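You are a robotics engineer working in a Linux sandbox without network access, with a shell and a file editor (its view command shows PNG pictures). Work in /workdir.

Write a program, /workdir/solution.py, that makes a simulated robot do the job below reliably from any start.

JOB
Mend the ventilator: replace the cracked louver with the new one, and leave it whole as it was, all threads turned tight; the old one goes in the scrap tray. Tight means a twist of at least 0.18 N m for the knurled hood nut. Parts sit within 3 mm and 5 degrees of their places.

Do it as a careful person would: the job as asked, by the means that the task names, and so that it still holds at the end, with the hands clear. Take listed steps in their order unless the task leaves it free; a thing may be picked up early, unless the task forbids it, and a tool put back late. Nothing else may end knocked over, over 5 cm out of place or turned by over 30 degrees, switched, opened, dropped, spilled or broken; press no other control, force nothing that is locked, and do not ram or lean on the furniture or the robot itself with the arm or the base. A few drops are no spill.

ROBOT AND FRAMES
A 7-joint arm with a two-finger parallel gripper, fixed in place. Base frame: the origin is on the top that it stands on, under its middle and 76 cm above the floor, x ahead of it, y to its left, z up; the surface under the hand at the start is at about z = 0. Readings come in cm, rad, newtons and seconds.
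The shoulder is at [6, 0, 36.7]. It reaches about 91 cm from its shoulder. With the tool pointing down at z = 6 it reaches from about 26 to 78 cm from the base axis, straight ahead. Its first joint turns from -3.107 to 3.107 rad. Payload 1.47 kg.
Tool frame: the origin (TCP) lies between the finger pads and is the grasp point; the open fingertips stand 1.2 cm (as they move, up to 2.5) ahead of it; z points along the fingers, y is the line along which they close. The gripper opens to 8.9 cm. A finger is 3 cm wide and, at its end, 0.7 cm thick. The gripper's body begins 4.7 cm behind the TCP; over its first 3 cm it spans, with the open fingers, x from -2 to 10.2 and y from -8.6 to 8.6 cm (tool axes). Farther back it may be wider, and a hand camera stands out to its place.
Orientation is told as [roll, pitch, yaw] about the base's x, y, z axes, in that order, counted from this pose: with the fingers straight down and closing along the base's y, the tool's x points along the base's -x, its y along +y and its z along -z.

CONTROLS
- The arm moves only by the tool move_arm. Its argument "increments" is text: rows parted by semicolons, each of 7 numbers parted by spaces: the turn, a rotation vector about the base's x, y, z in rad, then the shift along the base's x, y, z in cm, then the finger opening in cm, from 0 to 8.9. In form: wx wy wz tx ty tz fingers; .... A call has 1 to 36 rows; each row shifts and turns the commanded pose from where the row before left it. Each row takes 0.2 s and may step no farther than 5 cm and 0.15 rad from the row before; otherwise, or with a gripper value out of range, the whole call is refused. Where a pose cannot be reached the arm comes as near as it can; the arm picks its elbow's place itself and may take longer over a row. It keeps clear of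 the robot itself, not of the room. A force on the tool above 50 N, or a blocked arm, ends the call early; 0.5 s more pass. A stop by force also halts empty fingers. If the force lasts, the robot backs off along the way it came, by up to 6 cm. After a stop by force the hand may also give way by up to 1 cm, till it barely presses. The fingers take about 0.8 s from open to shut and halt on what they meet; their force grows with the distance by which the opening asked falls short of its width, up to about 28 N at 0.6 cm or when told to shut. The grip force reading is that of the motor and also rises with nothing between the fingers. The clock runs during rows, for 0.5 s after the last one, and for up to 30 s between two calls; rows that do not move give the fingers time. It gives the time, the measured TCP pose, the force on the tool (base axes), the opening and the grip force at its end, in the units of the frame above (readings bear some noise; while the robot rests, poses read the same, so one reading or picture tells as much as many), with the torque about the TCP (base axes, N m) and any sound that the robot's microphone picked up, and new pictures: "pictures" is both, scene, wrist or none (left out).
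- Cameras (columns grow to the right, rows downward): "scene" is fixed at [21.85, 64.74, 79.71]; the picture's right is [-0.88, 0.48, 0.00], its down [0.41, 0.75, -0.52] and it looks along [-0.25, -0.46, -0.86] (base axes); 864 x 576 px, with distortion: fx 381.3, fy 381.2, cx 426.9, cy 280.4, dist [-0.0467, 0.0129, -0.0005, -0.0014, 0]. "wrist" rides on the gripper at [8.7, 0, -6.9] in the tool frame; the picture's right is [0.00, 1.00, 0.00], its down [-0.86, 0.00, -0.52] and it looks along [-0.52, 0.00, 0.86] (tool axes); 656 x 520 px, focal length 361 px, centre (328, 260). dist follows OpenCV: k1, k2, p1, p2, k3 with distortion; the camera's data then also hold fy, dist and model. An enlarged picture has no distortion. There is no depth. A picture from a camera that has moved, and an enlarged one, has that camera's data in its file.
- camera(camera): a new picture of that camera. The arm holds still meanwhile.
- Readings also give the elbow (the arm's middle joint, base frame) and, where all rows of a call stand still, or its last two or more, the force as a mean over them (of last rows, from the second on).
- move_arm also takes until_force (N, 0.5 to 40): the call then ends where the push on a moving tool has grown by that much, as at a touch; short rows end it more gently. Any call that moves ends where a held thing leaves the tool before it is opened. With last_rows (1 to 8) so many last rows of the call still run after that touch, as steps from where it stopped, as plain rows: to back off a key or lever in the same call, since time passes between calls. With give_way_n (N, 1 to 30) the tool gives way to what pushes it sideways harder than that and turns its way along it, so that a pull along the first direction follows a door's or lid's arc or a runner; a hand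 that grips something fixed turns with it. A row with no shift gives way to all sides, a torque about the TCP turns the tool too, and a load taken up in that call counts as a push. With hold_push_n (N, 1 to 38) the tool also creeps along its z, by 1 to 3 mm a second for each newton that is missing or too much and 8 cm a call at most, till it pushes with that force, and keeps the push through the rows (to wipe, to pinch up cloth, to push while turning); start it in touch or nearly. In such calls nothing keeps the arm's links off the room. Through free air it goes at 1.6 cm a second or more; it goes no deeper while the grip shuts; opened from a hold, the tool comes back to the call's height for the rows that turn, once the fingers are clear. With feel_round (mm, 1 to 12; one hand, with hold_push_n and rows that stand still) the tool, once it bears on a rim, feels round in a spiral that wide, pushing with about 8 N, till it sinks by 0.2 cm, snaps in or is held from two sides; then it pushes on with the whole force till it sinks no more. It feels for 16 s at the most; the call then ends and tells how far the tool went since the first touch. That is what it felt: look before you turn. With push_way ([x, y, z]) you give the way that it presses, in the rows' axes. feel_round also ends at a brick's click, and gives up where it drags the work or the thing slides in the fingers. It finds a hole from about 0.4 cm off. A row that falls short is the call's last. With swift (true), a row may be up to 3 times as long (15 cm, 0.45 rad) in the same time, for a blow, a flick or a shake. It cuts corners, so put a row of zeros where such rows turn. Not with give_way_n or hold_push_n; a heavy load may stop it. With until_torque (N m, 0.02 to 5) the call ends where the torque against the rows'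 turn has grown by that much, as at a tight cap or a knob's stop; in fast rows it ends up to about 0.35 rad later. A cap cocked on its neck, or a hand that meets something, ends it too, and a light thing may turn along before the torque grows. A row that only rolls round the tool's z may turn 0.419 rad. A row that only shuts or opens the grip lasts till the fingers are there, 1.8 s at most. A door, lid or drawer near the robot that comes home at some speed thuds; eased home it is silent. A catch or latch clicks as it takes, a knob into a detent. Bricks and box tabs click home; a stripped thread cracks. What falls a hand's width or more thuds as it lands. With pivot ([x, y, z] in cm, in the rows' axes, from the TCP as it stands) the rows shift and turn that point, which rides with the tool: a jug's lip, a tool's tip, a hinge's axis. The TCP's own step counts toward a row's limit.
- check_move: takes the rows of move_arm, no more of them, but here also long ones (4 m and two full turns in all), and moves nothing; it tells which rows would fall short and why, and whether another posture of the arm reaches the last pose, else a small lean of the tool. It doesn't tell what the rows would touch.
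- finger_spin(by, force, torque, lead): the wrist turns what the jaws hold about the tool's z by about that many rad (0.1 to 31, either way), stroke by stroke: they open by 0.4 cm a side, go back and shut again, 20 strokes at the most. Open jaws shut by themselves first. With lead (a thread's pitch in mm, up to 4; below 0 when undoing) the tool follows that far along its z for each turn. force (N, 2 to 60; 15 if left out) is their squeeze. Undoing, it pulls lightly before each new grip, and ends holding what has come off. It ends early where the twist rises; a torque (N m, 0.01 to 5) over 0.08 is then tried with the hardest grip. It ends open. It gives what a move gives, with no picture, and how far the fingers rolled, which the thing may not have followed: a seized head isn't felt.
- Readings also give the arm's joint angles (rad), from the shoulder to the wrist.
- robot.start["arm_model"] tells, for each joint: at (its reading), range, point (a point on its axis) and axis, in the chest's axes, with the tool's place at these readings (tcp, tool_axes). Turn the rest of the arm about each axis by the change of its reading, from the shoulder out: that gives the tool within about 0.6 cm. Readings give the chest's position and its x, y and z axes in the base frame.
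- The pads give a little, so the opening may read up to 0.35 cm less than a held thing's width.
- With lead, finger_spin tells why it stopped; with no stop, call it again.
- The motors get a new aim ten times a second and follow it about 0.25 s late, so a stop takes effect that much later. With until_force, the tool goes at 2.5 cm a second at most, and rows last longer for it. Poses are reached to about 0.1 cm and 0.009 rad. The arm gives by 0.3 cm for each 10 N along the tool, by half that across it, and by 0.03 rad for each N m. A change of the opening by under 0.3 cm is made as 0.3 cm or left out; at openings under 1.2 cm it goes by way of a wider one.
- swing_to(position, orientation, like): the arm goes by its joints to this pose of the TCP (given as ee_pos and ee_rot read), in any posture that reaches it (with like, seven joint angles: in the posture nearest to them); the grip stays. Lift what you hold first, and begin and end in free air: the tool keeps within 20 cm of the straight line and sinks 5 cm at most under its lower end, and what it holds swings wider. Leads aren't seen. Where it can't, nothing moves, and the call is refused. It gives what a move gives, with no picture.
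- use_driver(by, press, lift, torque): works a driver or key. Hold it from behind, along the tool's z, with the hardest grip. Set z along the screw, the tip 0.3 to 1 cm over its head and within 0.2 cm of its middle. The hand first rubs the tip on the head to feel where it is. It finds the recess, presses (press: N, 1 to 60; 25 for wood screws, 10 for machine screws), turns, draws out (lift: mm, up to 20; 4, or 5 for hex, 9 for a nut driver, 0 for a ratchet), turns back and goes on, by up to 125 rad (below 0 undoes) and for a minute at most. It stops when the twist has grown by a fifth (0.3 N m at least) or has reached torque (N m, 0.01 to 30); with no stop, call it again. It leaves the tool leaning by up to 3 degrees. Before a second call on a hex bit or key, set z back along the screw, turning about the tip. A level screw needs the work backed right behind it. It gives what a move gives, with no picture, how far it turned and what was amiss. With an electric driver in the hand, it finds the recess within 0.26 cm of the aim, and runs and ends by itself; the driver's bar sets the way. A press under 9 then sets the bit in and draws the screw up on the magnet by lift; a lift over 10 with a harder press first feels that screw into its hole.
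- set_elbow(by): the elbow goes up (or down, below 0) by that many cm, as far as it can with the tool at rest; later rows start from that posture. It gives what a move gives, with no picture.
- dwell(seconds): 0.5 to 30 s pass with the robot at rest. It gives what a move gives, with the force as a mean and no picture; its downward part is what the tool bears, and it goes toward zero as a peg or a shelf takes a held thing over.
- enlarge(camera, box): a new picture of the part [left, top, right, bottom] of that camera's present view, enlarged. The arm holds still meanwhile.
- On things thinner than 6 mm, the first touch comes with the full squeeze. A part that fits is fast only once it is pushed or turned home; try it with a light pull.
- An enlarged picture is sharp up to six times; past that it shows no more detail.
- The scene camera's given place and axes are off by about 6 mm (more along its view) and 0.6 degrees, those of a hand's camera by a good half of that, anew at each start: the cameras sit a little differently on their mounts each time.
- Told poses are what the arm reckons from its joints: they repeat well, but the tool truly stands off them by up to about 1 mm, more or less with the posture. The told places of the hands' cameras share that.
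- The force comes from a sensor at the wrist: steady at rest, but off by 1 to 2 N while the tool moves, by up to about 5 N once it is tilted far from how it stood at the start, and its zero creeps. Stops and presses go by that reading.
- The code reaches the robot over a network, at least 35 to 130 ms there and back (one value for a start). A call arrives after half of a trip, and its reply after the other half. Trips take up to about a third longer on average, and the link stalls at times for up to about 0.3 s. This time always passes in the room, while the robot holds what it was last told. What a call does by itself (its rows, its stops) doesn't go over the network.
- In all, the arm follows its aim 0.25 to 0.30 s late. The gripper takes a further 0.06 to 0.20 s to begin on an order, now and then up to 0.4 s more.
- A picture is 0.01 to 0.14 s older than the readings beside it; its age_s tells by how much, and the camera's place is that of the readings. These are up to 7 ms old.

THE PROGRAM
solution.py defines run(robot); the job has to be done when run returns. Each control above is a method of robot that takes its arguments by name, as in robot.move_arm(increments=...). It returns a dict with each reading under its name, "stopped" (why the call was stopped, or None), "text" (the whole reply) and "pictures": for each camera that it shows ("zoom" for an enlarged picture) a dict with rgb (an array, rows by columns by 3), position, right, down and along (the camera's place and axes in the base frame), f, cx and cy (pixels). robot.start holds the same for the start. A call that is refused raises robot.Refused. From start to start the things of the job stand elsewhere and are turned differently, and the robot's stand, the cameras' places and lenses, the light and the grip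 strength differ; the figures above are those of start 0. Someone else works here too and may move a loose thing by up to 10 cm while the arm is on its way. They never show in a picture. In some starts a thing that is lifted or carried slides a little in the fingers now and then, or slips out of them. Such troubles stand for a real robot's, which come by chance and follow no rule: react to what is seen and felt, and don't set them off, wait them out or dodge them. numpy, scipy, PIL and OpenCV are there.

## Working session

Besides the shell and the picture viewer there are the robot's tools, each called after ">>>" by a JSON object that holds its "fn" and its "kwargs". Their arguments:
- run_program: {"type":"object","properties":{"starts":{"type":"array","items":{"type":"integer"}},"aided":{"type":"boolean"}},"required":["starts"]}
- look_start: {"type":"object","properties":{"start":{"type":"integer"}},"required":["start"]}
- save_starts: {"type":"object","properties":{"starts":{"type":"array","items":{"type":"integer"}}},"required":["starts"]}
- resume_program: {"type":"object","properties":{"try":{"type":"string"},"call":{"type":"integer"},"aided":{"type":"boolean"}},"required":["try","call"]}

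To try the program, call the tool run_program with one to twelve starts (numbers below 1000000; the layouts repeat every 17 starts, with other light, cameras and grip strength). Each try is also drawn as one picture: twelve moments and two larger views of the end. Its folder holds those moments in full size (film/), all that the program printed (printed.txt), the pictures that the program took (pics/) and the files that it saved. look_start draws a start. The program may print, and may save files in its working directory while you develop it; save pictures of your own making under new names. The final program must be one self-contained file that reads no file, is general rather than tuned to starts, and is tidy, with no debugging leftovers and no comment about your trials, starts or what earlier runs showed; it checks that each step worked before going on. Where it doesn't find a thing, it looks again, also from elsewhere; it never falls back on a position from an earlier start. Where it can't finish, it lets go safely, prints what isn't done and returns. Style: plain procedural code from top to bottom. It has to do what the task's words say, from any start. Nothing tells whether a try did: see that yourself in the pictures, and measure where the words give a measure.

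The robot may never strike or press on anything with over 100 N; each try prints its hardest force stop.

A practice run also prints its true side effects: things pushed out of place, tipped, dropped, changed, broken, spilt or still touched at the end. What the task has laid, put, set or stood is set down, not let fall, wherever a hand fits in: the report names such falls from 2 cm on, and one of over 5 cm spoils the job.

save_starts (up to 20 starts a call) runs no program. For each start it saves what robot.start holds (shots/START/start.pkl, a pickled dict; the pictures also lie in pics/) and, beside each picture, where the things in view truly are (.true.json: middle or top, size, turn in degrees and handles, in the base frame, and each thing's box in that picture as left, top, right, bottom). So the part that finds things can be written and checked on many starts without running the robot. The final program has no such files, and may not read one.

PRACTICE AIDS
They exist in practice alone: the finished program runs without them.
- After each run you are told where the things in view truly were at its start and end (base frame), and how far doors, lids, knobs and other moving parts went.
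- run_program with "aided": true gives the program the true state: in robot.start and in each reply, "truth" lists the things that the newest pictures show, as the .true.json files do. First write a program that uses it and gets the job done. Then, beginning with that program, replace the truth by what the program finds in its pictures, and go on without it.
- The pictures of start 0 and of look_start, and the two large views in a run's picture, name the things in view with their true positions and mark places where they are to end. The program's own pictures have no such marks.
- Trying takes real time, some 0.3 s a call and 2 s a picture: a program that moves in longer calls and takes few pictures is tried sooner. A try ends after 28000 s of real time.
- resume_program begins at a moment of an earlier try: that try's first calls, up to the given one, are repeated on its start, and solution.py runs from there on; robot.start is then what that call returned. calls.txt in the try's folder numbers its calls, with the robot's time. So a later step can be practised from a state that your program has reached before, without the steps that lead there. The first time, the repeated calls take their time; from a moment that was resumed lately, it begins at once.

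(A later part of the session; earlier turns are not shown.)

View /workdir/runs/057_start165/film.png

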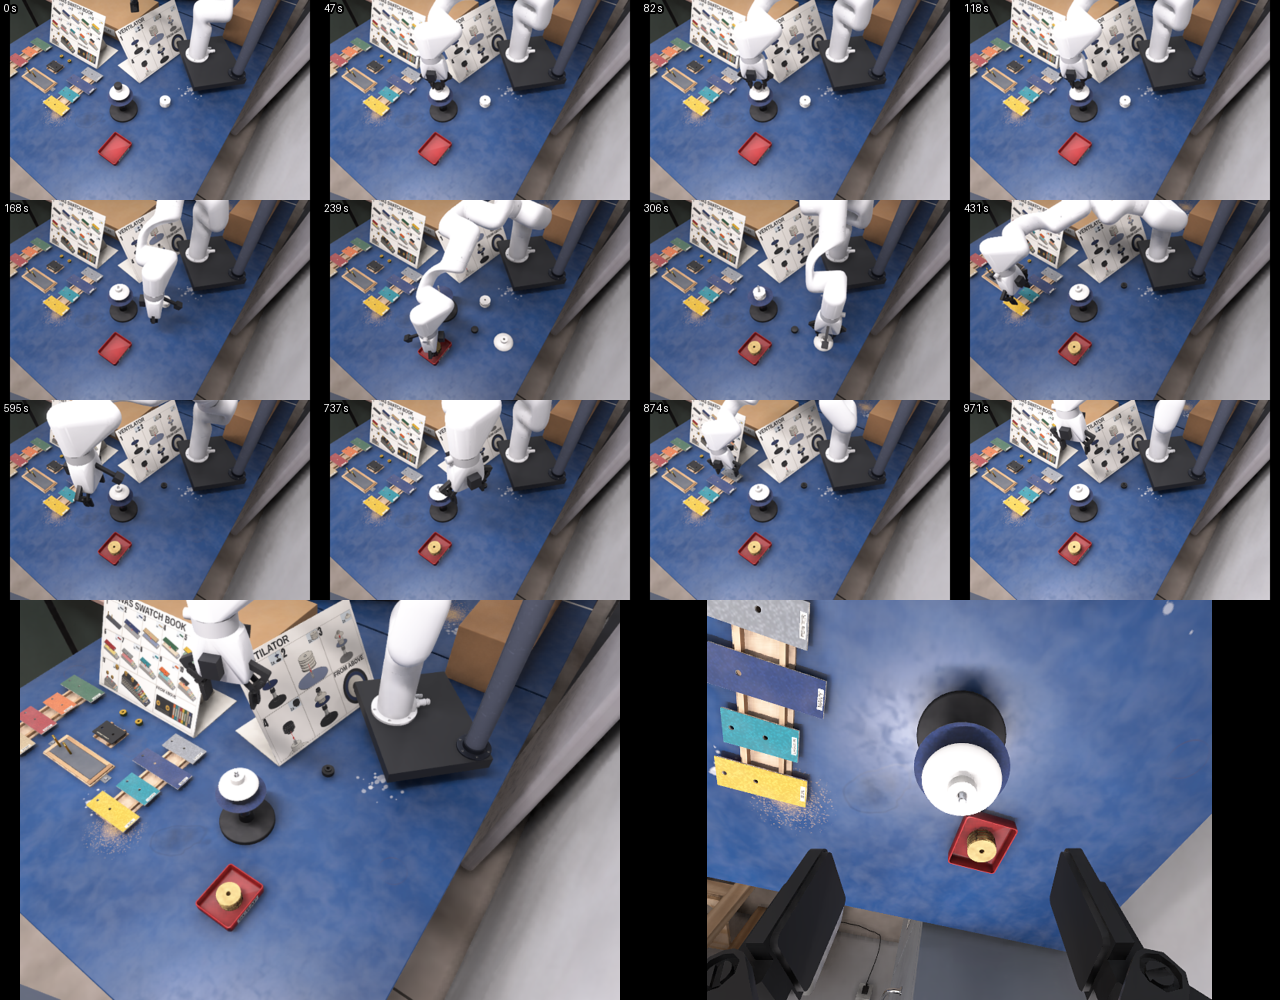

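```bash
cd /workdir && cat src/d_room.py && cat src/f_sight.py
```

```text
# ---------------------------------------------------------------- free room

def carve(view):
    """Marks as free all the room through which this picture shows the bare table."""
    table = cv2.morphologyEx((view['colours']['table'] > 0.5).astype(np.uint8), cv2.MORPH_OPEN,
                             np.ones((5, 5), np.uint8))
    labels, count = ndimage.label(table * past_fingers(view))
    if not count:
        return
    areas = np.bincount(labels.ravel())
    areas[0] = 0
    table = cv2.erode((areas > 0.15 * areas.max())[labels].astype(np.float32), np.ones((5, 5), np.uint8))
    position, axes = eye(view)
    S['free'] |= (sample(table, project(view, ROOM)) > 0.9) & ((ROOM - position) @ axes[:, 2] > 5)
    steep = np.linalg.norm((FLOOR - position)[..., :2], axis=-1) < 1.5 * position[2]
    S['bare'] |= (sample(table, project(view, FLOOR)) > 0.9) & steep & ((FLOOR - position) @ axes[:, 2] > 5)
    S['clutter'] = None


def looks_bare(view, patch):
    """Whether the picture shows no thing on these cells of the table.  A thing has sharp edges,
    which the shadow of the hand has not."""
    step = np.linalg.norm(cv2.morphologyEx(view['rgb'], cv2.MORPH_GRADIENT, np.ones((3, 3), np.uint8)), axis=-1)
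    edges = (step > 25) * (cv2.erode(view['colours']['table'], np.ones((7, 7), np.uint8)) < 0.3) * past_fingers(view)
    edges = cv2.dilate(edges.astype(np.float32), np.ones((9, 9), np.uint8))
    return sample(edges, project(view, FLOOR[patch])).sum() * CELL ** 2 < 2


def account_for(place, size):
    """Takes the room round a known thing out of the clutter."""
    S['free'][np.linalg.norm((ROOM[:, :, 0] - place)[..., :2], axis=-1) < size] = True
    S['clutter'] = None


def look_up(grid, values, points):
    """The values of a grid at the points."""
    first, last = grid.reshape(-1, 3)[[0, -1], :values.ndim]
    index = (points[..., :values.ndim] - first) / (last - first) * (np.array(values.shape) - 1)
    return ndimage.map_coordinates(values, np.moveaxis(index, -1, 0), order=1, mode='nearest')


def from_clutter(points):
    """Distance from what may stand on the table beside the things of the job."""
    if S['clutter'] is None:
        layer = look_up(FLOOR, ndimage.minimum_filter(S['bare'], 3).astype(float), ROOM[:, :, 0]) < 0.5
        taken = np.zeros(S['free'].shape, bool)
        for k in range(taken.shape[2]):
            layer = taken[:, :, k] = (ndimage.binary_dilation(layer) if k % 2 else layer) & ~S['free'][:, :, k]
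        S['clutter'] = ndimage.distance_transform_edt(~taken) * VOXEL - VOXEL / 2
    above = np.maximum(points[..., 2] - ROOM[0, 0, -1, 2], 0)
    return np.hypot(np.maximum(look_up(ROOM, S['clutter'], points), 0), above)


def surface(solid):
    """Points all over a solid."""
    shape = np.array(PARTS[solid[0]]['shape'], float)
    rings = np.concatenate([np.linspace(a, b, int(2 + np.linalg.norm(b - a) / 0.8))
                            for a, b in zip(shape, shape[1:])])
    points = [r * heading(a) + z * UP for r, z in rings for a in np.linspace(0, 2 * np.pi, int(4 + 8 * r))]
    return solid[1] + np.array(points) @ frame(solid[2]).T


def scenery(skip=None):
    """The solids of the job as last seen, but for the named part."""
    solids = stack(S['pole'], S['on']) + list(S['loose'].values())
    return [s for s in solids if s[0] != skip]


def obstacles(solids):
    """The solids and the tray's rim as a tree of points."""
    points = [surface(s) for s in solids] + [np.full((1, 3), 1e3)]
    if S['tray']:
        rim = tray_corners(*S['tray'])[[1, 3, 7, 5, 1]]
        points += [np.linspace(a, b, 20) - UP * z for a, b in zip(rim, rim[1:]) for z in (0, 1)]
    return cKDTree(np.concatenate(points))


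def wrist_point(position, axes):
    """Where the forearm ends."""
    back = position - 24.7 * axes[:, 2]
    return back + 7.6 * unit(SHOULDER - back - axes[:, 2] * ((SHOULDER - back) @ axes[:, 2]))


def stretch(position, axes):
    """By how much a pose lies beyond the arm's reach."""
    return np.linalg.norm(wrist_point(position, axes) - SHOULDER) - 64.1


def cramped(position, axes):
    """Whether a pose folds the arm up against its shoulder."""
    return (wrist_point(position, axes) - SHOULDER) @ heading(bearing(position)) < 16.0


def hand_balls(position, axes, opening):
    """Centres and radii of balls that fill the fingers, the hand, its camera and the forearm."""
    tip, half = tip_reach(opening), opening / 2
    balls = [(0, 0, -7.5, 2.8), (0, 0, -12.5, 5.5), (0, 0, -17.5, 5), (0, 0, -23, 5),
             (4.5, 0, -7.5, 2.4), (8.2, 0, -7.4, 2.4)]
    for side in (-1, 1):
        balls += [(x, side * (half + 0.35), tip - 0.45, 0.5) for x in (-1.1, 0, 1.1)]
        balls += [(x, side * (half + 0.6), tip - 2.2, 0.8) for x in (-0.8, 0.8)]
        balls += [(0, side * (half + 1.3), tip - 4.8, 1.7), (0, side * (half + 2), -6, 2.2)]
    balls = np.array(balls)
    wrist = wrist_point(position, axes)
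    span = np.linalg.norm(SHOULDER - wrist)
    along = unit(SHOULDER - wrist)
    bend = np.arccos(np.clip((35.1 ** 2 + span ** 2 - 29.8 ** 2) / (2 * 35.1 * span), -1, 1))
    forearm = along * np.cos(bend) + unit(UP - along * along[2]) * np.sin(bend)
    arm = wrist + np.arange(0, 35, 5)[:, None] * forearm
    return np.vstack([position + balls[:, :3] @ axes.T, arm]), np.append(balls[:, 3], [6.0] * len(arm))


def gaps(poses, opening, tree):
    """The least room that the hand has in these poses: to the things of the job, and to the clutter."""
    centres, radii = map(np.concatenate, zip(*[hand_balls(*pose, opening) for pose in poses]))
    return (tree.query(centres)[0] - radii).min(), (from_clutter(centres) - radii).min()


def pinches(position, axes, opening, tree):
    """Whether fingers that shut in this pose would catch one of the obstacles."""
    between = np.meshgrid([-1, 0, 1], np.linspace(-0.5, 0.5, 17) * opening, tip_reach(opening) - np.arange(0.6, 3))
    return tree.query(position + np.stack(between, -1) @ axes.T)[0].min() < 0.55


def way_in(position, axes):
    """Poses that the hand passes on its way down to a pose."""
    back = position - 5 * axes[:, 2]
    return [(position - d * axes[:, 2], axes) for d in (0, 2.5)] + [(back + UP * z, axes) for z in (0, 4, 8, 13)]


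def roomiest(options, opening, solids):
    """Of the options (penalty, position, axes), those that the hand fits into, best first."""
    tree = obstacles(solids)
    rated = []
    for penalty, position, axes in options:
        twist = twist_of(position, axes)
        if abs(twist) < 2.45 and stretch(position, axes) <= 0 and not cramped(position, axes):
            known, unknown = gaps(way_in(position, axes), opening, tree)
            merit = 2 * min(known, 2) + min(unknown, 2) + 0.3 * min(unknown, 6) - penalty
            effort = (0.3 if S['held'] else 0.1) * abs(twist - twist_of(*S['aim'])) + 0.15 * abs(twist)
            if known > 0.15:
                rated.append((merit - effort, position, axes))
    return sorted(rated, key=lambda option: -option[0])


def parking_places(name):
    """Bare places near the pole for a part to wait at, as (penalty, place).  An upright hand must
    have room to take it from there."""
    places = FLOOR[::4, ::4].reshape(-1, 3)
    bare = (ndimage.distance_transform_edt(S['bare']) * CELL)[::4, ::4].ravel() - radius(name)
    reach = np.linalg.norm((places - SHOULDER)[:, :2], axis=1)
    from_pole = np.linalg.norm(places - S['pole'], axis=1)
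    from_others = obstacles(scenery(name)).query(places)[0] - radius(name)
    penalty = 0.5 * np.maximum(7 - bare, 0) + 3 * np.maximum(2 - bare, 0) + np.maximum(8 - from_others, 0) \
        + 0.15 * np.abs(from_pole - 19) + 0.3 * np.maximum(np.abs(reach - 46) - 9, 0) \
        + 0.3 * np.maximum(13 - from_clutter(places + UP * 12), 0)
    found = []
    for _ in range(12):
        place = places[penalty.argmin()]
        options = [(penalty.min(), at(place, PARTS[name]['grip']), twisted(place, t)) for t in TWISTS[2::5]]
        found += [(-merit, place) for merit, *_ in roomiest(options, spread_for(name), scenery(name))[:1]]
        penalty[np.linalg.norm(places - place, axis=1) < 5] = np.inf
    return found# ---------------------------------------------------------------- sighting the things of the job

def held_solid():
    foot, axis = S['in hand']
    return S['held'], S['tcp'] + S['tool'] @ foot, S['tool'] @ axis


def held_skew():
    """The pitch of the tool at which the held part stands upright."""
    return np.arctan2(S['in hand'][1][0], -S['in hand'][1][2])


def held_square():
    return abs(held_skew()) < (0.06 if S['held'] == 'nut' else 0.2)


def middle_of(solid):
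    return solid[1] + solid[2] * PARTS[solid[0]]['waist']


def posed(name, middle, axis):
    return name, middle - axis * PARTS[name]['waist'], axis


def depth(name, axis):
    """How far a part reaches down from its middle."""
    r, z = np.array(PARTS[name]['shape'], float).T
    return np.max(r * np.hypot(axis[0], axis[1]) - (z - PARTS[name]['waist']) * axis[2])


def refit(views, solid, spread, others, axes=np.eye(3)):
    """Fits a part, as (quality, solid).  The spread frees its shifts along and turns about the axes."""
    free = np.nonzero(spread)[0]

    def model(numbers):
        change = np.zeros(6)
        change[free] = numbers
        return [posed(solid[0], middle_of(solid) + axes @ change[:3], turn_by(axes @ change[3:]) @ solid[2])]

    numbers, quality = fit(views, model, 0.0 * free, np.array(spread)[free], [8, 5, 3, 2, 2], others)
    return quality, model(numbers)[0]


def best_of(fits):
    return max(fits, key=lambda found: found[0], default=(0.0, None))


def likeness(view, solid):
    """How well the part's colour fills the solid's outline in a picture and ends there."""
    points = surface(solid)
    points = points[past_tray(view, points) | (points[:, 2] == points[:, 2].max())]
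    body = fill_hull(np.zeros(view['rgb'].shape[:2], np.uint8), project(view, points))
    band = cv2.dilate(body, np.ones((21, 21), np.uint8)) - cv2.dilate(body, np.ones((7, 7), np.uint8))
    maps = view['colours']
    maps = dict(white=maps['pale'], black=maps['black'] - maps['white'], ochre=maps['ochre'])
    colour = maps[PARTS[solid[0]]['colour']]
    body, band = body * past_fingers(view), band * past_fingers(view)
    return (colour * body).sum() / (body.sum() + 20) - 0.5 * max((colour * band).sum() / (band.sum() + 20), 0)


def wrong_way_round(view, solid):
    """The nut's top is plain and its foot shows the dark bore; True where the end that faces
    the camera does not look as this pose has it."""
    name, foot, axis = solid
    facing = axis @ unit(eye(view)[0] - foot)
    if name != 'nut' or abs(facing) < 0.55:
        return False
    spokes = np.array([heading(a) for a in np.arange(0, 6.2, 0.4)]) @ frame(axis).T
    points = foot + axis * height(name) * (facing > 0) + np.array([0.15, 0.8])[:, None, None] * spokes
    middle, ring = sample(view['rgb'], project(view, points)).mean((1, 2)) + 8
    log('  bore', facing, middle / ring)
    return (middle < 0.72 * ring) != (facing < 0)


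def slat_rims(views, solid):
    """How much a louver's side looks like the rims of slats where this pose has them.  Lying, they
    catch more light than the gaps; standing, they take on the table's blue."""
    name, foot, axis = solid
    axes, colours = frame(axis), []
    for view in views:
        front = bearing((eye(view)[0] - foot) @ axes, np.zeros(2))
        rims = [radius(name) * heading(front + a) + z * UP for z in SLATS for a in np.linspace(-0.8, 0.8, 30)]
        colours.append(sample(view['rgb'], project(view, foot + rims @ axes.T)))
    red, _, blue = np.log(np.concatenate(colours) + 10).mean(0)
    return blue - red * (abs(axis[2]) > 0.7)


def rated(views, solid, spread, axes=np.eye(3), trust=0.0):
    """Fits a loose part.  Beyond the share that is taken on trust, its quality counts only as far
    as its colour bears it out in all the views."""
    others = scenery(solid[0])
    quality, solid = refit(views, solid, spread, others, axes)
    shown = [view for view in views if visible(view, middle_of(solid)[None] + UP, others)[0]] or views
    quality *= np.clip(np.mean([max(likeness(view, solid), 0) for view in shown]) / 0.75, trust, 1.2)
    return quality * (1 - 0.6 * np.mean([wrong_way_round(view, solid) for view in shown])), solid


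def sight_held(view):
    """Measures how the held part sits between the pads.  It may have slid along the fingers; a shift
    across them or a turn is believed only where it fits clearly better."""
    name, foot, axis = held_solid()
    tool = S['tool']
    quality, solid = refit([view], (name, foot, axis), [0, 0, 0.5], [], tool)
    trials = [(0.07, [0.5, 0, 0.5], [(0, 0, 0)]), (0.1, [0.5, 0, 0.5, 0, 0.2], [(0, 0, 0)])]
    if quality < 0.62:
        trials = [(0.0, [0, 0, 0.5], [(0, z, 0) for z in (-0.5, 0.5, 1.0, 1.5, 2.0)]),
                  (0.07, [0.5, 0, 0.5], [(x, 0, 0) for x in (-0.6, 0, 0.6)]),
                  (0.1, [0.5, 0, 0.5, 0, 0.2], [(0, 0, a) for a in (-0.5, -0.25, 0, 0.25, 0.5)])]
    for margin, spread, changes in trials:
        starts = [posed(name, middle_of(solid) + tool @ [x, 0, z], turn_by(tool[:, 1] * a) @ solid[2])
                  for x, z, a in changes]
        found = best_of([refit([view], start, spread, [], tool) for start in starts])
        log('  held?', quality, found[0], tool.T @ (found[1][1] - S['tcp']), tool.T @ found[1][2])
        if found[0] > quality + margin:
            quality, solid = found
    log('held', name, quality, tool.T @ (solid[1] - S['tcp']), tool.T @ solid[2])
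    if quality < 0.4:
        raise Trouble('the %s does not show between the fingers' % name)
    S['in hand'] = tool.T @ (solid[1] - S['tcp']), tool.T @ solid[2]


def sight_pole(view):
    """Brings the pole's place up to date; gives how far off it was."""
    held = [held_solid()] if S['held'] else []
    thing = 'ventilator' if 'hood' in S['on'] else 'pole'
    for attempt in range(3):
        guess = S['pole']
        if attempt == 2:
            guess = (candidates([view], thing, guess, 14, count=1) or [(0, guess)])[0][1]
        if attempt:
            guess = guess + best_shift([view], stack(guess, S['on']), 3.0, held)[0]
        centre, quality = fit([view], lambda n: stack(n, S['on']), guess[:2], [1, 1], [6, 3], held)
        centre, quality = fit([view], lambda n: stack(n, S['on'], n[2:]), [*centre, 0, 0], [1, 1, 0.1, 0.1],
                              [3, 2, 2], held)
        log('pole', centre, quality)
        if quality > 0.5:
            off, S['pole'] = apart(centre, S['pole']), at(centre, 0)
            return off
    raise Trouble('the pole does not show where it should')


def height_on_rod(view, name):
    """The height of a part's foot on the rod, or None if it is not there."""
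    starts = [(name, at(S['pole'], PARTS[name]['seat'] + z), UP) for z in (0, 0.6)]
    quality, solid = best_of([refit([view], start, [0, 0, 0.5], scenery(name)) for start in starts])
    quality = max(quality, refit([view], solid, [0.1, 0.1], scenery(name))[0])
    log('on rod', name, quality, likeness(view, solid), solid[1][2])
    return solid[1][2] if quality + 0.4 * likeness(view, solid) > 0.58 else None


def standing(views, name, near, within, count=2):
    """The best fit of a part that stands upright on the table or in the tray."""
    fits = []
    for _, place in candidates(views, name, near, within, count=count):
        foot = at(place, TRAY_FLOOR * in_tray(place))
        foot = foot + best_shift(views, [(name, foot, UP)], 1.5, scenery(name))[0]
        fits.append(rated(views, (name, foot, UP), [1, 1]))
    return best_of(fits)


def sight_part(view, name):
    """Brings a loose part's pose up to date; gives how far off it was, or None if it is not seen."""
    last = S['loose'][name]
    spread = [1, 1] if abs(last[2][2]) > 0.999 else [1, 1, 0, 0, 0, 0.1]
    quality, solid = rated([view], last, spread, trust=0.7)
    if quality < 0.7:
        shifted = name, last[1] + best_shift([view], [last], 1.8, scenery(name))[0], last[2]
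        quality, solid = best_of([(quality, solid), rated([view], shifted, spread)])
    if quality < 0.5 and lean(last[2]) < 0.05:
        quality, solid = best_of([(quality, solid), standing([view], name, last[1], 13)])
    log('part', name, quality, likeness(view, solid), *solid[1:])
    off = apart(solid[1], last[1])
    if quality < (0.3 if off < 0.25 and likeness(view, solid) > 0.25 else 0.42):
        S['last seen'][name] = S['loose'].pop(name)[1]
        return None
    S['loose'][name] = solid
    return off


def sight_tray(views, near=None):
    """Brings the tray's place up to date; False if these views do not show it well."""
    for _, place in candidates(views, 'tray', near, 16, count=2):
        centre, yaw, quality = max((fit_tray(view, place) for view in views), key=lambda found: found[2])
        log('tray', centre, yaw, quality)
        if quality > 0.88:
            S['tray'] = centre, yaw
            account_for(centre, 10.5)
            return True
    return False


def mind_tray(views, place):
    """A part that lies in or beside the tray may have shifted it."""
    if apart(place, S['tray'][0]) < 12:
        sight_tray(views, S['tray'][0])


def overviews(place):
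    """Views all round from high up: over the place first, then over the pole and on a ring round it."""
    ring = [S['pole'] + 22 * heading(bearing(S['pole']) + a) for a in (1.6, -1.6, 2.6, -2.6, 0.6, -0.6)]
    for centre in [place] + [p for p in [S['pole']] + ring if apart(p, place) > 6]:
        position = at(SHOULDER + np.clip(apart(centre, SHOULDER), 32, 62) * heading(bearing(centre)), 38)
        views = []
        for twist in np.array([2.1, 0, -2.1]) * (1 if twist_of(*S['aim']) > 0 else -1):
            travel(position, twisted(position, twist))
            views.append(look())
            carve(views[-1])
        yield views


def find_tray(place):
    if not any(sight_tray(views) for views in overviews(place)):
        raise Hopeless('the scrap tray is not to be seen')


def resting_fits(views, name, spot, floor, tilts):
    """Fits of a part that rests near a spot at these tilts."""
    fits = []
    for tilt in tilts:
        slanted = 0 < tilt < np.pi
        starts = []
        for angle in np.arange(12 if slanted else 1) * np.pi / 6:
            axis = np.cos(tilt) * UP + np.sin(tilt) * heading(angle)
            solid = posed(name, at(spot, floor + depth(name, axis)), axis)
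            shift, score = best_shift(views, [solid], 1.8, scenery(name))
            starts.append((score, (name, solid[1] + shift, axis)))
        for _, solid in sorted(starts, key=lambda start: -start[0])[:4]:
            fits.append(rated(views, solid, [1, 1, 0, 0, 0, 0.2 * slanted]))
    return sorted(fits, key=lambda found: -found[0])


def tumbled(views, name, place, level):
    """The best fit of a part that may lie in any way near a place, or lean or stand on something there."""
    spots = candidates(views, name, place, 5, level, 1)
    if not spots:
        return 0.0, None
    spot = spots[0][1]
    floor = level or TRAY_FLOOR * in_tray(spot) + PARTS['pole']['shape'][3][1] * (apart(spot, S['pole']) < 6.7)
    fits = resting_fits(views, name, spot, floor, PARTS[name]['rests'])
    log('tumbled', name, [(round(q, 2), *middle_of(s).round(1), *s[2].round(2)) for q, s in fits[:5]])
    quality, solid = fits[0]
    if quality < 0.7:
        quality = max(quality, np.mean([rated([view], solid, [0.1, 0.1])[0] for view in views]) - 0.05)
        log('  singly', quality)
        raised = [resting_fits(views, name, spot, floor + z, [0])[0] for z in (1.2, 2.4) if quality < 0.5]
        for _, start in fits[:4] + raised:
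            for _ in range(2):
                free, start = rated(views, start, [1, 1, 0.5, 0.2, 0.2], frame(start[2]))
            log('  free', free, middle_of(start), start[2])
            if free > quality + 0.15 and -0.3 < middle_of(start)[2] - depth(name, start[2]) - level < 3:
                quality, solid = free - 0.1, start
    return quality, solid


def close_views(name, place, level, back=0.0):
    """Views of a place from two sides, from over it or from that far back."""
    options = []
    for z in np.array([11, 17, 24, 32]) - 0.4 * back:
        for twist in TWISTS[::2]:
            axes = twisted(place, twist)
            position, axes = within_reach(at(place, level + z) + back * axes[:, 0], axes)
            line = np.linspace(at(place, level + 2.5), position + axes @ S['hand camera'][0], 80)
            hidden = any(inside(line, solid, 1.0).any() for solid in scenery(name))
            options.append((0.2 * z + 4 * hidden, position, axes))
    poses = [pose for _, *pose in roomiest(options, 8.9, scenery(name))]
    views = []
    for pose in poses[:1] + [p for p in poses if abs(wrap(yaw_of(p[1]) - yaw_of(poses[0][1]))) > 1.1][:1]:
        travel(*pose, 8.9)
        views.append(look())
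    return views


def right_way_round(views, solid, level):
    """A louver's outline is the same both ways round, but its slats are not.  One that stands has
    to be looked at from its side."""
    name, foot, axis = solid
    if axis[2] > 0.7:
        views = close_views(name, foot, level, 7.0) or views
        solid = refit(views, solid, [0.3, 0.3], scenery(name))[1]
    flipped = posed(name, middle_of(solid), -solid[2])
    log('slats', 100 * (slat_rims(views, solid) - slat_rims(views, flipped)), axis)
    return flipped if slat_rims(views, flipped) > slat_rims(views, solid) + 0.025 else solid


def examine(name, place, level, least=0.5):
    """Looks closely at what lies at a place, and keeps it if it fits the part."""
    views = close_views(name, place, level)
    if not views:
        return False
    mind_tray(views, place)
    quality, solid = tumbled(views, name, place, level)
    if quality > least:
        S['loose'][name] = solid
        account_for(solid[1], radius(name) + 3)
        if name == 'new louver':
            S['loose'][name] = right_way_round(views, solid, level)
    return quality > least


def search(name, least):
    """Looks for a part on the rod, on the plate and on the table; True once it is found."""
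    last = S['last seen'].get(name, S['pole'])
    tried = [solid[1] for solid in S['loose'].values()]
    for views in overviews(last):
        if apart(views[0]['tcp'], S['pole']) < 15:
            sight_pole(views[-1])
            if sum(height_on_rod(view, name) is not None for view in views) >= 2:
                S['on'].append(name)
                return True
        spots = [(score - 0.4 * (name == 'nut' and apart(place, S['pole']) < 7), place, 0.0)
                 for score, place in candidates(views, name, last, 45, count=8)]
        spots += [(score - 0.1, place, PLATE) for score, place in candidates(views, name, S['pole'], 6, PLATE, 1)]
        spots = sorted(spots, key=lambda spot: 0.01 * apart(spot[1], last) - spot[0])
        log('spots', [(round(s, 2), *p[:2], l) for s, p, l in spots])
        for _, place, level in [s for s in spots if all(apart(s[1], p) > 2 for p in tried)][:2]:
            if examine(name, place, level, least):
                return True
            tried.append(place)
    return False


def find(name):
    if not (search(name, 0.5) or search(name, 0.44)):
        raise Hopeless('the %s is not to be seen' % name)


def spot_ventilator(views):
    """The ventilator's rough place, from these views or from a sweep over the table."""
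    first, level = bearing(S['tcp']), max(S['tcp'][2], 44)
    for turn in (0, 0.6, -0.6, 1.2, -1.2, None):
        for score, place in candidates(views, 'ventilator', count=1):
            if score > 0.85:
                return place
        if turn is not None:
            position = at(SHOULDER + 42 * heading(np.clip(first + turn, -2.2, 2.2)), level)
            views = []
            for twist in (2.1, 0, -2.1):
                move(position, twisted(position, twist))
                views.append(look())
    raise Hopeless('the ventilator is not to be seen')


def survey():
    """Finds the ventilator, the tray and the new louver, maps the free room, and measures how the
    hand camera sits on its mount."""
    views = [make_view('scene'), make_view('wrist')]
    position, axes = views[1]['camera']
    S['hand camera'] = S['tool'].T @ (position - S['tcp']), S['tool'].T @ axes
    for view in views:
        carve(view)
    raise_elbow()
    spread = [2, 2] + [0.4] * 3 + [0.006] * 3 + [0.003] * 2
    for _ in range(3):
        centre, views = spot_ventilator(views[-2:]), []
        for k, twist in enumerate(np.linspace(SWING, -SWING, 4) * (1 if twist_of(*S['aim']) > 0 else -1)):
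            position = at(centre, 46) + twisted(centre, twist)[:, 1] * 6 * (-1) ** k
            move(*within_reach(position, twisted(position, twist)))
            views.append(look())
        S['mount'] = np.zeros(8)
        centre = spot_ventilator(views)
        centre = centre + best_shift(views, stack(centre, ASSEMBLY), 2.5)[0]
        numbers, quality = fit(views, lambda n: stack(n, ASSEMBLY), [*centre[:2], *S['mount']], spread,
                               [10, 6, 3, 2, 2], calibrate=True)
        if quality > 0.7:
            break
    else:
        raise Hopeless('the ventilator does not look as it should')
    S['pole'] = at(numbers, 0)
    for twist in np.array([1.57, -1.57]) * (1 if twist_of(*S['aim']) > 0 else -1):
        move(at(S['pole'], 26), twisted(S['pole'], twist))
        views.append(look())
    kept = S['mount']
    numbers, quality = fit(views, lambda n: stack(n, ASSEMBLY), [*numbers[:2], *kept], spread, [5, 3, 2, 2],
                           calibrate=True)
    log('mount', numbers, quality)
    if quality < 0.7:
        S['mount'] = kept
    sight_pole(views[-1])
    for view in views:
        carve(view)
    account_for(S['pole'], 10)
    account_for(SHOULDER, 18)
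    if not sight_tray(views[:4]):
        find_tray(S['pole'])
    quality, solid = standing(views[:4], 'new louver', S['pole'], 45, 4)
    log('new louver', quality, solid)
    if quality > 0.55:
        S['loose']['new louver'] = solid
        account_for(solid[1], 6)
    else:
        find('new louver')
```

```bash
cd /workdir && cat src/e_move.py && cat src/a_head.py
```

```text
# ---------------------------------------------------------------- moving

class Trouble(Exception):
    """A step did not work; it may be tried again."""


class NoRoom(Trouble):
    """Something is in the hand's way."""


class Hopeless(Exception):
    """The job cannot be finished."""


def note(reading):
    """Keeps a reading.  S['aim'] tracks the commanded pose; a stop, or a row that falls short,
    sets it to the measured one."""
    S['reading'] = reading
    S['tcp'] = np.array(reading['ee_pos'], float)
    S['tool'] = Rotation.from_euler('xyz', reading['ee_rot']).as_matrix() @ DOWN
    S['halt'] = reading.get('stopped') or 'out of reach' * ('out of reach' in reading.get('text', ''))
    if S['halt'] or 'aim' not in S:
        S['aim'] = S['tcp'], S['tool']


def trim():
    """In free air, takes up a part of the difference between the tracked and the measured pose."""
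    position, axes = S['aim']
    S['aim'] = position + 0.4 * (S['tcp'] - position), turn_by(0.4 * turn_between(axes, S['tool'])) @ axes


def holding(name):
    return abs(S['reading']['opening'] - PARTS[name]['width']) < 0.5


def follow(poses, opening=None, **options):
    """Moves through the poses (position, axes), one to a row; False if it was stopped."""
    S['opening'] = S['opening'] if opening is None else opening
    for first in range(0, len(poses), 36):
        rows = []
        for position, axes in poses[first:first + 36]:
            row = [*turn_between(S['aim'][1], axes), *(position - S['aim'][0]), S['opening']]
            rows.append(' '.join('%.5f' % x for x in row))
            S['aim'] = position, axes
        try:
            note(S['robot'].move_arm(increments=';'.join(rows), **options))
        except S['robot'].Refused as refusal:
            S['aim'] = S['tcp'], S['tool']
            raise Trouble('a move was refused: %s' % refusal)
        if S['held'] and (not holding(S['held']) or 'left the tool' in S['halt']):
            raise Trouble('the %s left the fingers' % S['held'])
        if S['halt']:
            return False
    return True


def path(start, end, step=3.0):
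    """Poses from start to end, round the shoulder, with the last joint kept within its range."""
    (p, a), (q, b) = start, end
    swing = wrap(bearing(q) - bearing(p))
    spin = swing - (twist_of(q, b) - twist_of(p, a))
    slant = upright(yaw_of(a)).T @ a
    tip = turn_between(slant, upright(yaw_of(b)).T @ b)
    near, far = apart(p, SHOULDER), apart(q, SHOULDER)
    length = np.linalg.norm([swing * max(near, far), far - near, q[2] - p[2]])
    count = int(np.ceil(max(length / step, np.hypot(spin, np.linalg.norm(tip)) / 0.13, 1)))
    return [(at(SHOULDER + (near + t * (far - near)) * heading(bearing(p) + t * swing), p[2] + t * (q[2] - p[2])),
             upright(yaw_of(a) + t * spin) @ turn_by(t * tip) @ slant) for t in np.arange(1, count + 1) / count]


def move(position, axes=None, step=3.0, **options):
    return follow(path(S['aim'], (position, S['aim'][1] if axes is None else axes), step), **options)


def rest(rows=1, **options):
    return follow([S['aim']] * rows, **options)


def within_reach(position, axes):
    while stretch(position, axes) > 0 and apart(position, SHOULDER) > 40:
        position = position - 0.2 * heading(bearing(position))
    return position, axes


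def askew():
    """By how much the last joint differs from where it stands with the elbow over the arm."""
    return abs(wrap(S['reading']['joint angles'][6] - twist_of(*S['aim'])))


def swing_home():
    """Swings the arm by its joints into its usual posture; False if there is no way there."""
    angle = float(bearing(S['tcp']))
    position = at(SHOULDER + 42 * heading(angle), 42)
    orientation = Rotation.from_matrix(twisted(position, 0.0) @ DOWN).as_euler('xyz')
    try:
        note(S['robot'].swing_to(position=position.tolist(), orientation=orientation.tolist(),
                                 like=[angle, 0.0, 0.0, 1.7, 0.0, 1.4, 0.0]))
    except S['robot'].Refused:
        return False
    S['aim'] = S['tcp'], S['tool']
    return True


def wound_up():
    """Whether the shoulder or the wrist has turned over, which leaves a joint close to its stop."""
    joints = S['reading']['joint angles']
    return abs(joints[2]) > 1.6 or abs(joints[4]) > 2.0 or askew() > 1.2


def straighten():
    """Brings the elbow over the arm.  A wound-up arm is lifted and swung back; where that is refused,
    the tool is first pointed outward, which takes the wrist through its straight position."""
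    note(S['robot'].set_elbow(by=30))
    if not wound_up():
        return
    move(*within_reach(at(S['tcp'], 38), S['tool']))
    log('SWING', S['reading']['joint angles'], S['held'])
    outward = at(SHOULDER + 62 * heading(bearing(S['tcp'])), 55)
    for pitch in (1.4, 1.6):
        if swing_home():
            return
        move(outward, twisted(outward, 0.0, pitch))
        note(S['robot'].set_elbow(by=30))
        log('OUTWARD', S['reading']['joint angles'], S['tcp'])
    if not swing_home():
        raise Trouble('the arm cannot be unwound')


def travel(position, axes, opening=None):
    """Goes up as far as needed, across and down to a pose in free air; close to clutter it feels
    its way."""
    if (askew() > 0.25 or wound_up()) and (lean(-S['tool'][:, 2]) < 0.2 or S['stopped']):
        straighten()
    start = S['aim']
    tree = obstacles(scenery())
    for level in (0, 14, 27, 35):
        level = max(level, start[0][2], position[2])
        rise, drop = (at(start[0], level), start[1]), (at(position, level), axes)
        across = path(rise, drop, 2.0)
        room = min(gaps(across, S['opening'], tree))
        if S['held']:
            middles = np.array([p + a @ S['in hand'][0] for p, a in across]) + UP * height(S['held']) / 2
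            room = min(room, min(tree.query(middles)[0].min(), from_clutter(middles).min())
                       - height(S['held']) / 2)
        if room > 2.5 or (apart(start[0], position) < 1.5 and len(across) < 3):
            break
    brisk, wary = path(start, rise) + path(rise, drop), path(drop, (position, axes), 2.0)
    while wary and gaps(wary[:1], opening or S['opening'], tree)[1] > 0.5:
        brisk.append(wary.pop(0))
    S['stopped'] = not (follow([within_reach(*pose) for pose in brisk], opening)
                      and follow([within_reach(*pose) for pose in wary], until_force=8))
    if S['stopped']:
        raise NoRoom('the arm was stopped on its way: %s' % S['halt'])


def feel_down(position, force=3.0):
    """Goes gently down toward a position; gives how far above it a touch stopped the tool."""
    axes = S['aim'][1]
    for stage, step in ((position + 1.3 * UP, 0.45), (position, 0.15)):
        while S['tcp'][2] > stage[2] + 0.15:
            before = S['tcp'][2]
            if move(stage, axes, step, until_force=force):
                break
            if before - S['tcp'][2] < 0.15 or S['tcp'][2] < position[2] + 0.9:
                return S['tcp'][2] - position[2]
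    return 0.0


def look():
    """A picture of the hand camera, taken in free air."""
    rest(pictures='wrist')
    trim()
    return make_view('wrist')


def raise_elbow():
    """Turns the last joint away from its stop and brings the elbow over the arm."""
    joint = S['reading']['joint angles'][6]
    position, axes = S['aim']
    follow([(position, turn_by(UP * np.sign(joint) * a) @ axes) for a in np.arange(0, abs(joint) - 1.0, 0.13)])
    note(S['robot'].set_elbow(by=30))
"""Mend the ventilator: nut and hood off, cracked louver into the scrap tray, new louver on,
hood on, nut on and tight.  Lengths are in cm, angles in rad, all in the base frame."""
import cv2
import numpy as np
from scipy import ndimage
from scipy.spatial import cKDTree
from scipy.spatial.transform import Rotation

UP = np.array([0.0, 0.0, 1.0])
DOWN = np.diag([-1.0, 1.0, -1.0])       # the tool's axes at yaw 0
SHOULDER = np.array([6.0, 0.0, 36.7])

# The parts are solids of revolution.  "shape" is the (radius, height) profile from the foot up,
# "creases" are circles that show as edges inside the outline, "rests" are the tilts at which a
# part can lie still, "width" is what the fingers grip at the height "waist", "grip" is the height
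# of the TCP over the part's foot when they do, and "seat" is the foot's height on the ventilator.
LOUVER = dict(shape=[(0, 0), (2.7, 0), (2.7, 3.4), (0, 3.4)],
              creases=[(2.7, 3.4), (0.52, 3.36), (2.7, 0), (0.52, 0.04)],
              rests=[0, np.pi / 2], width=5.4, grip=2.95, waist=1.7, seat=12.5)
PARTS = {
    'pole': dict(shape=[(0, 0), (7, 0), (7, 0.9), (6.7, 1.2), (2, 1.2), (1.7, 3.5), (1.3, 3.5),
                        (1.3, 11.6), (4, 11.6), (5.1, 12.25), (5.8, 12.25), (5.8, 12.5), (0.4, 12.5),
                        (0.4, 19.6), (0.3, 19.7), (0, 19.7)],
                 creases=[], colour='black'),
    'new louver': dict(LOUVER, colour='white'),
    'cracked louver': dict(LOUVER, colour='ochre'),
    'hood': dict(shape=[(0, 0), (4.5, 0), (4.32, 0.55), (3.2, 1.4), (1.6, 1.8), (1.6, 3.2), (0, 3.2)],
                 creases=[(1.6, 3.2), (0.52, 3.16)], colour='white',
                 rests=[0, 2.37, np.pi], width=3.2, grip=4.35, waist=2.5, seat=15.3),
    'nut': dict(shape=[(0, 0), (1, 0), (1, 0.6), (1.6, 0.6), (1.66, 0.85), (1.66, 1.9), (1.49, 2.3), (0, 2.3)],
                creases=[(1.49, 2.3), (0.42, 0.02)], colour='black',
                rests=[0, np.pi / 4, np.pi / 2, np.pi], width=3.35, grip=2.8, waist=1.35, seat=18.5),
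}
SLATS = [1.14, 1.94, 2.75]              # heights of the rims of a louver's slats
ASSEMBLY = ['cracked louver', 'hood', 'nut']
TRAY = np.array([12.0, 10.0, 2.8])
TRAY_FLOOR = 0.4
PLATE = 12.5
ROD_TOP = 19.7
NUT_LOOSE = 19.2                        # the nut's foot where it rests on the start of the thread
LEAD = 0.125 / (2 * np.pi)              # the thread's rise for each rad
SWING = 2.3                             # the last joint turns from -SWING to SWING in a stroke
TIGHT = 0.3                             # N m; well over the 0.18 asked
GIVE = 0.03                             # how far the arm gives along the tool for each N
PITCHES = np.linspace(-0.45, 0.9, 10)   # how the tool can lean near the table, camera down to up
TWISTS = np.linspace(-2.4, 2.4, 25)     # where the last joint can stand

S = {}                                  # what the program knows while it runs


# ---------------------------------------------------------------- geometry

def wrap(angle):
    return (angle + np.pi) % (2 * np.pi) - np.pi


def unit(v):
    return v / (np.linalg.norm(v, axis=-1, keepdims=True) + 1e-12)


def at(p, z):
    return np.array([p[0], p[1], z], float)


def apart(p, q):
    return float(np.hypot(p[0] - q[0], p[1] - q[1]))


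def heading(angle):
    return np.array([np.cos(angle), np.sin(angle), 0.0])


def bearing(p, origin=SHOULDER):
    return np.arctan2(p[1] - origin[1], p[0] - origin[0])


def turn_by(vector):
    return Rotation.from_rotvec(vector).as_matrix()


def turn_between(a, b):
    return Rotation.from_matrix(b @ a.T).as_rotvec()


def upright(yaw):
    return turn_by(UP * yaw) @ DOWN


def yaw_of(axes):
    return np.arctan2(-axes[0, 1], axes[1, 1])


def twist_of(position, axes):
    """About where the arm's last joint stands in this pose."""
    return wrap(np.pi + bearing(position) - yaw_of(axes))


def twisted(position, twist, pitch=0.0):
    """The tool's axes with the last joint at about this twist; a pitch raises the camera."""
    return upright(np.pi + bearing(position) - twist) @ turn_by([0.0, pitch, 0.0])


def frame(axis):
    """Axes whose z is the given direction."""
    x = unit(np.cross([0.0, 1.0, 0.0] if abs(axis[2]) > 0.75 else UP, axis))
    return np.column_stack([x, np.cross(axis, x), axis])


def lean(axis):
    return float(np.arccos(np.clip(axis[2], -1, 1)))


def height(name):
    return PARTS[name]['shape'][-1][1]


def radius(name):
    return max(r for r, _ in PARTS[name]['shape'])


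def spread_for(name):
    return PARTS[name]['width'] + 2.6


def tip_reach(opening):
    """How far the fingertips stand ahead of the TCP."""
    return np.sqrt(5.5 ** 2 - (opening / 2 - 0.9) ** 2) - 3.0


def inside(points, solid, margin=0.0):
    """Which points lie in a solid, given as (name, foot, axis), grown by the margin."""
    name, foot, axis = solid
    r, z = np.array(PARTS[name]['shape'][1:-1], float).T
    d = points - foot
    h = d @ axis
    across = np.sqrt(np.maximum((d * d).sum(-1) - h * h, 0))
    z = z + 1e-6 * np.arange(len(z))
    limit = np.max([np.interp(h + s, z, r) for s in np.linspace(-1, 1, 5) * max(margin, 0)], 0)
    return (h > -margin) & (h < z[-1] + margin) & (across < limit + margin)
```

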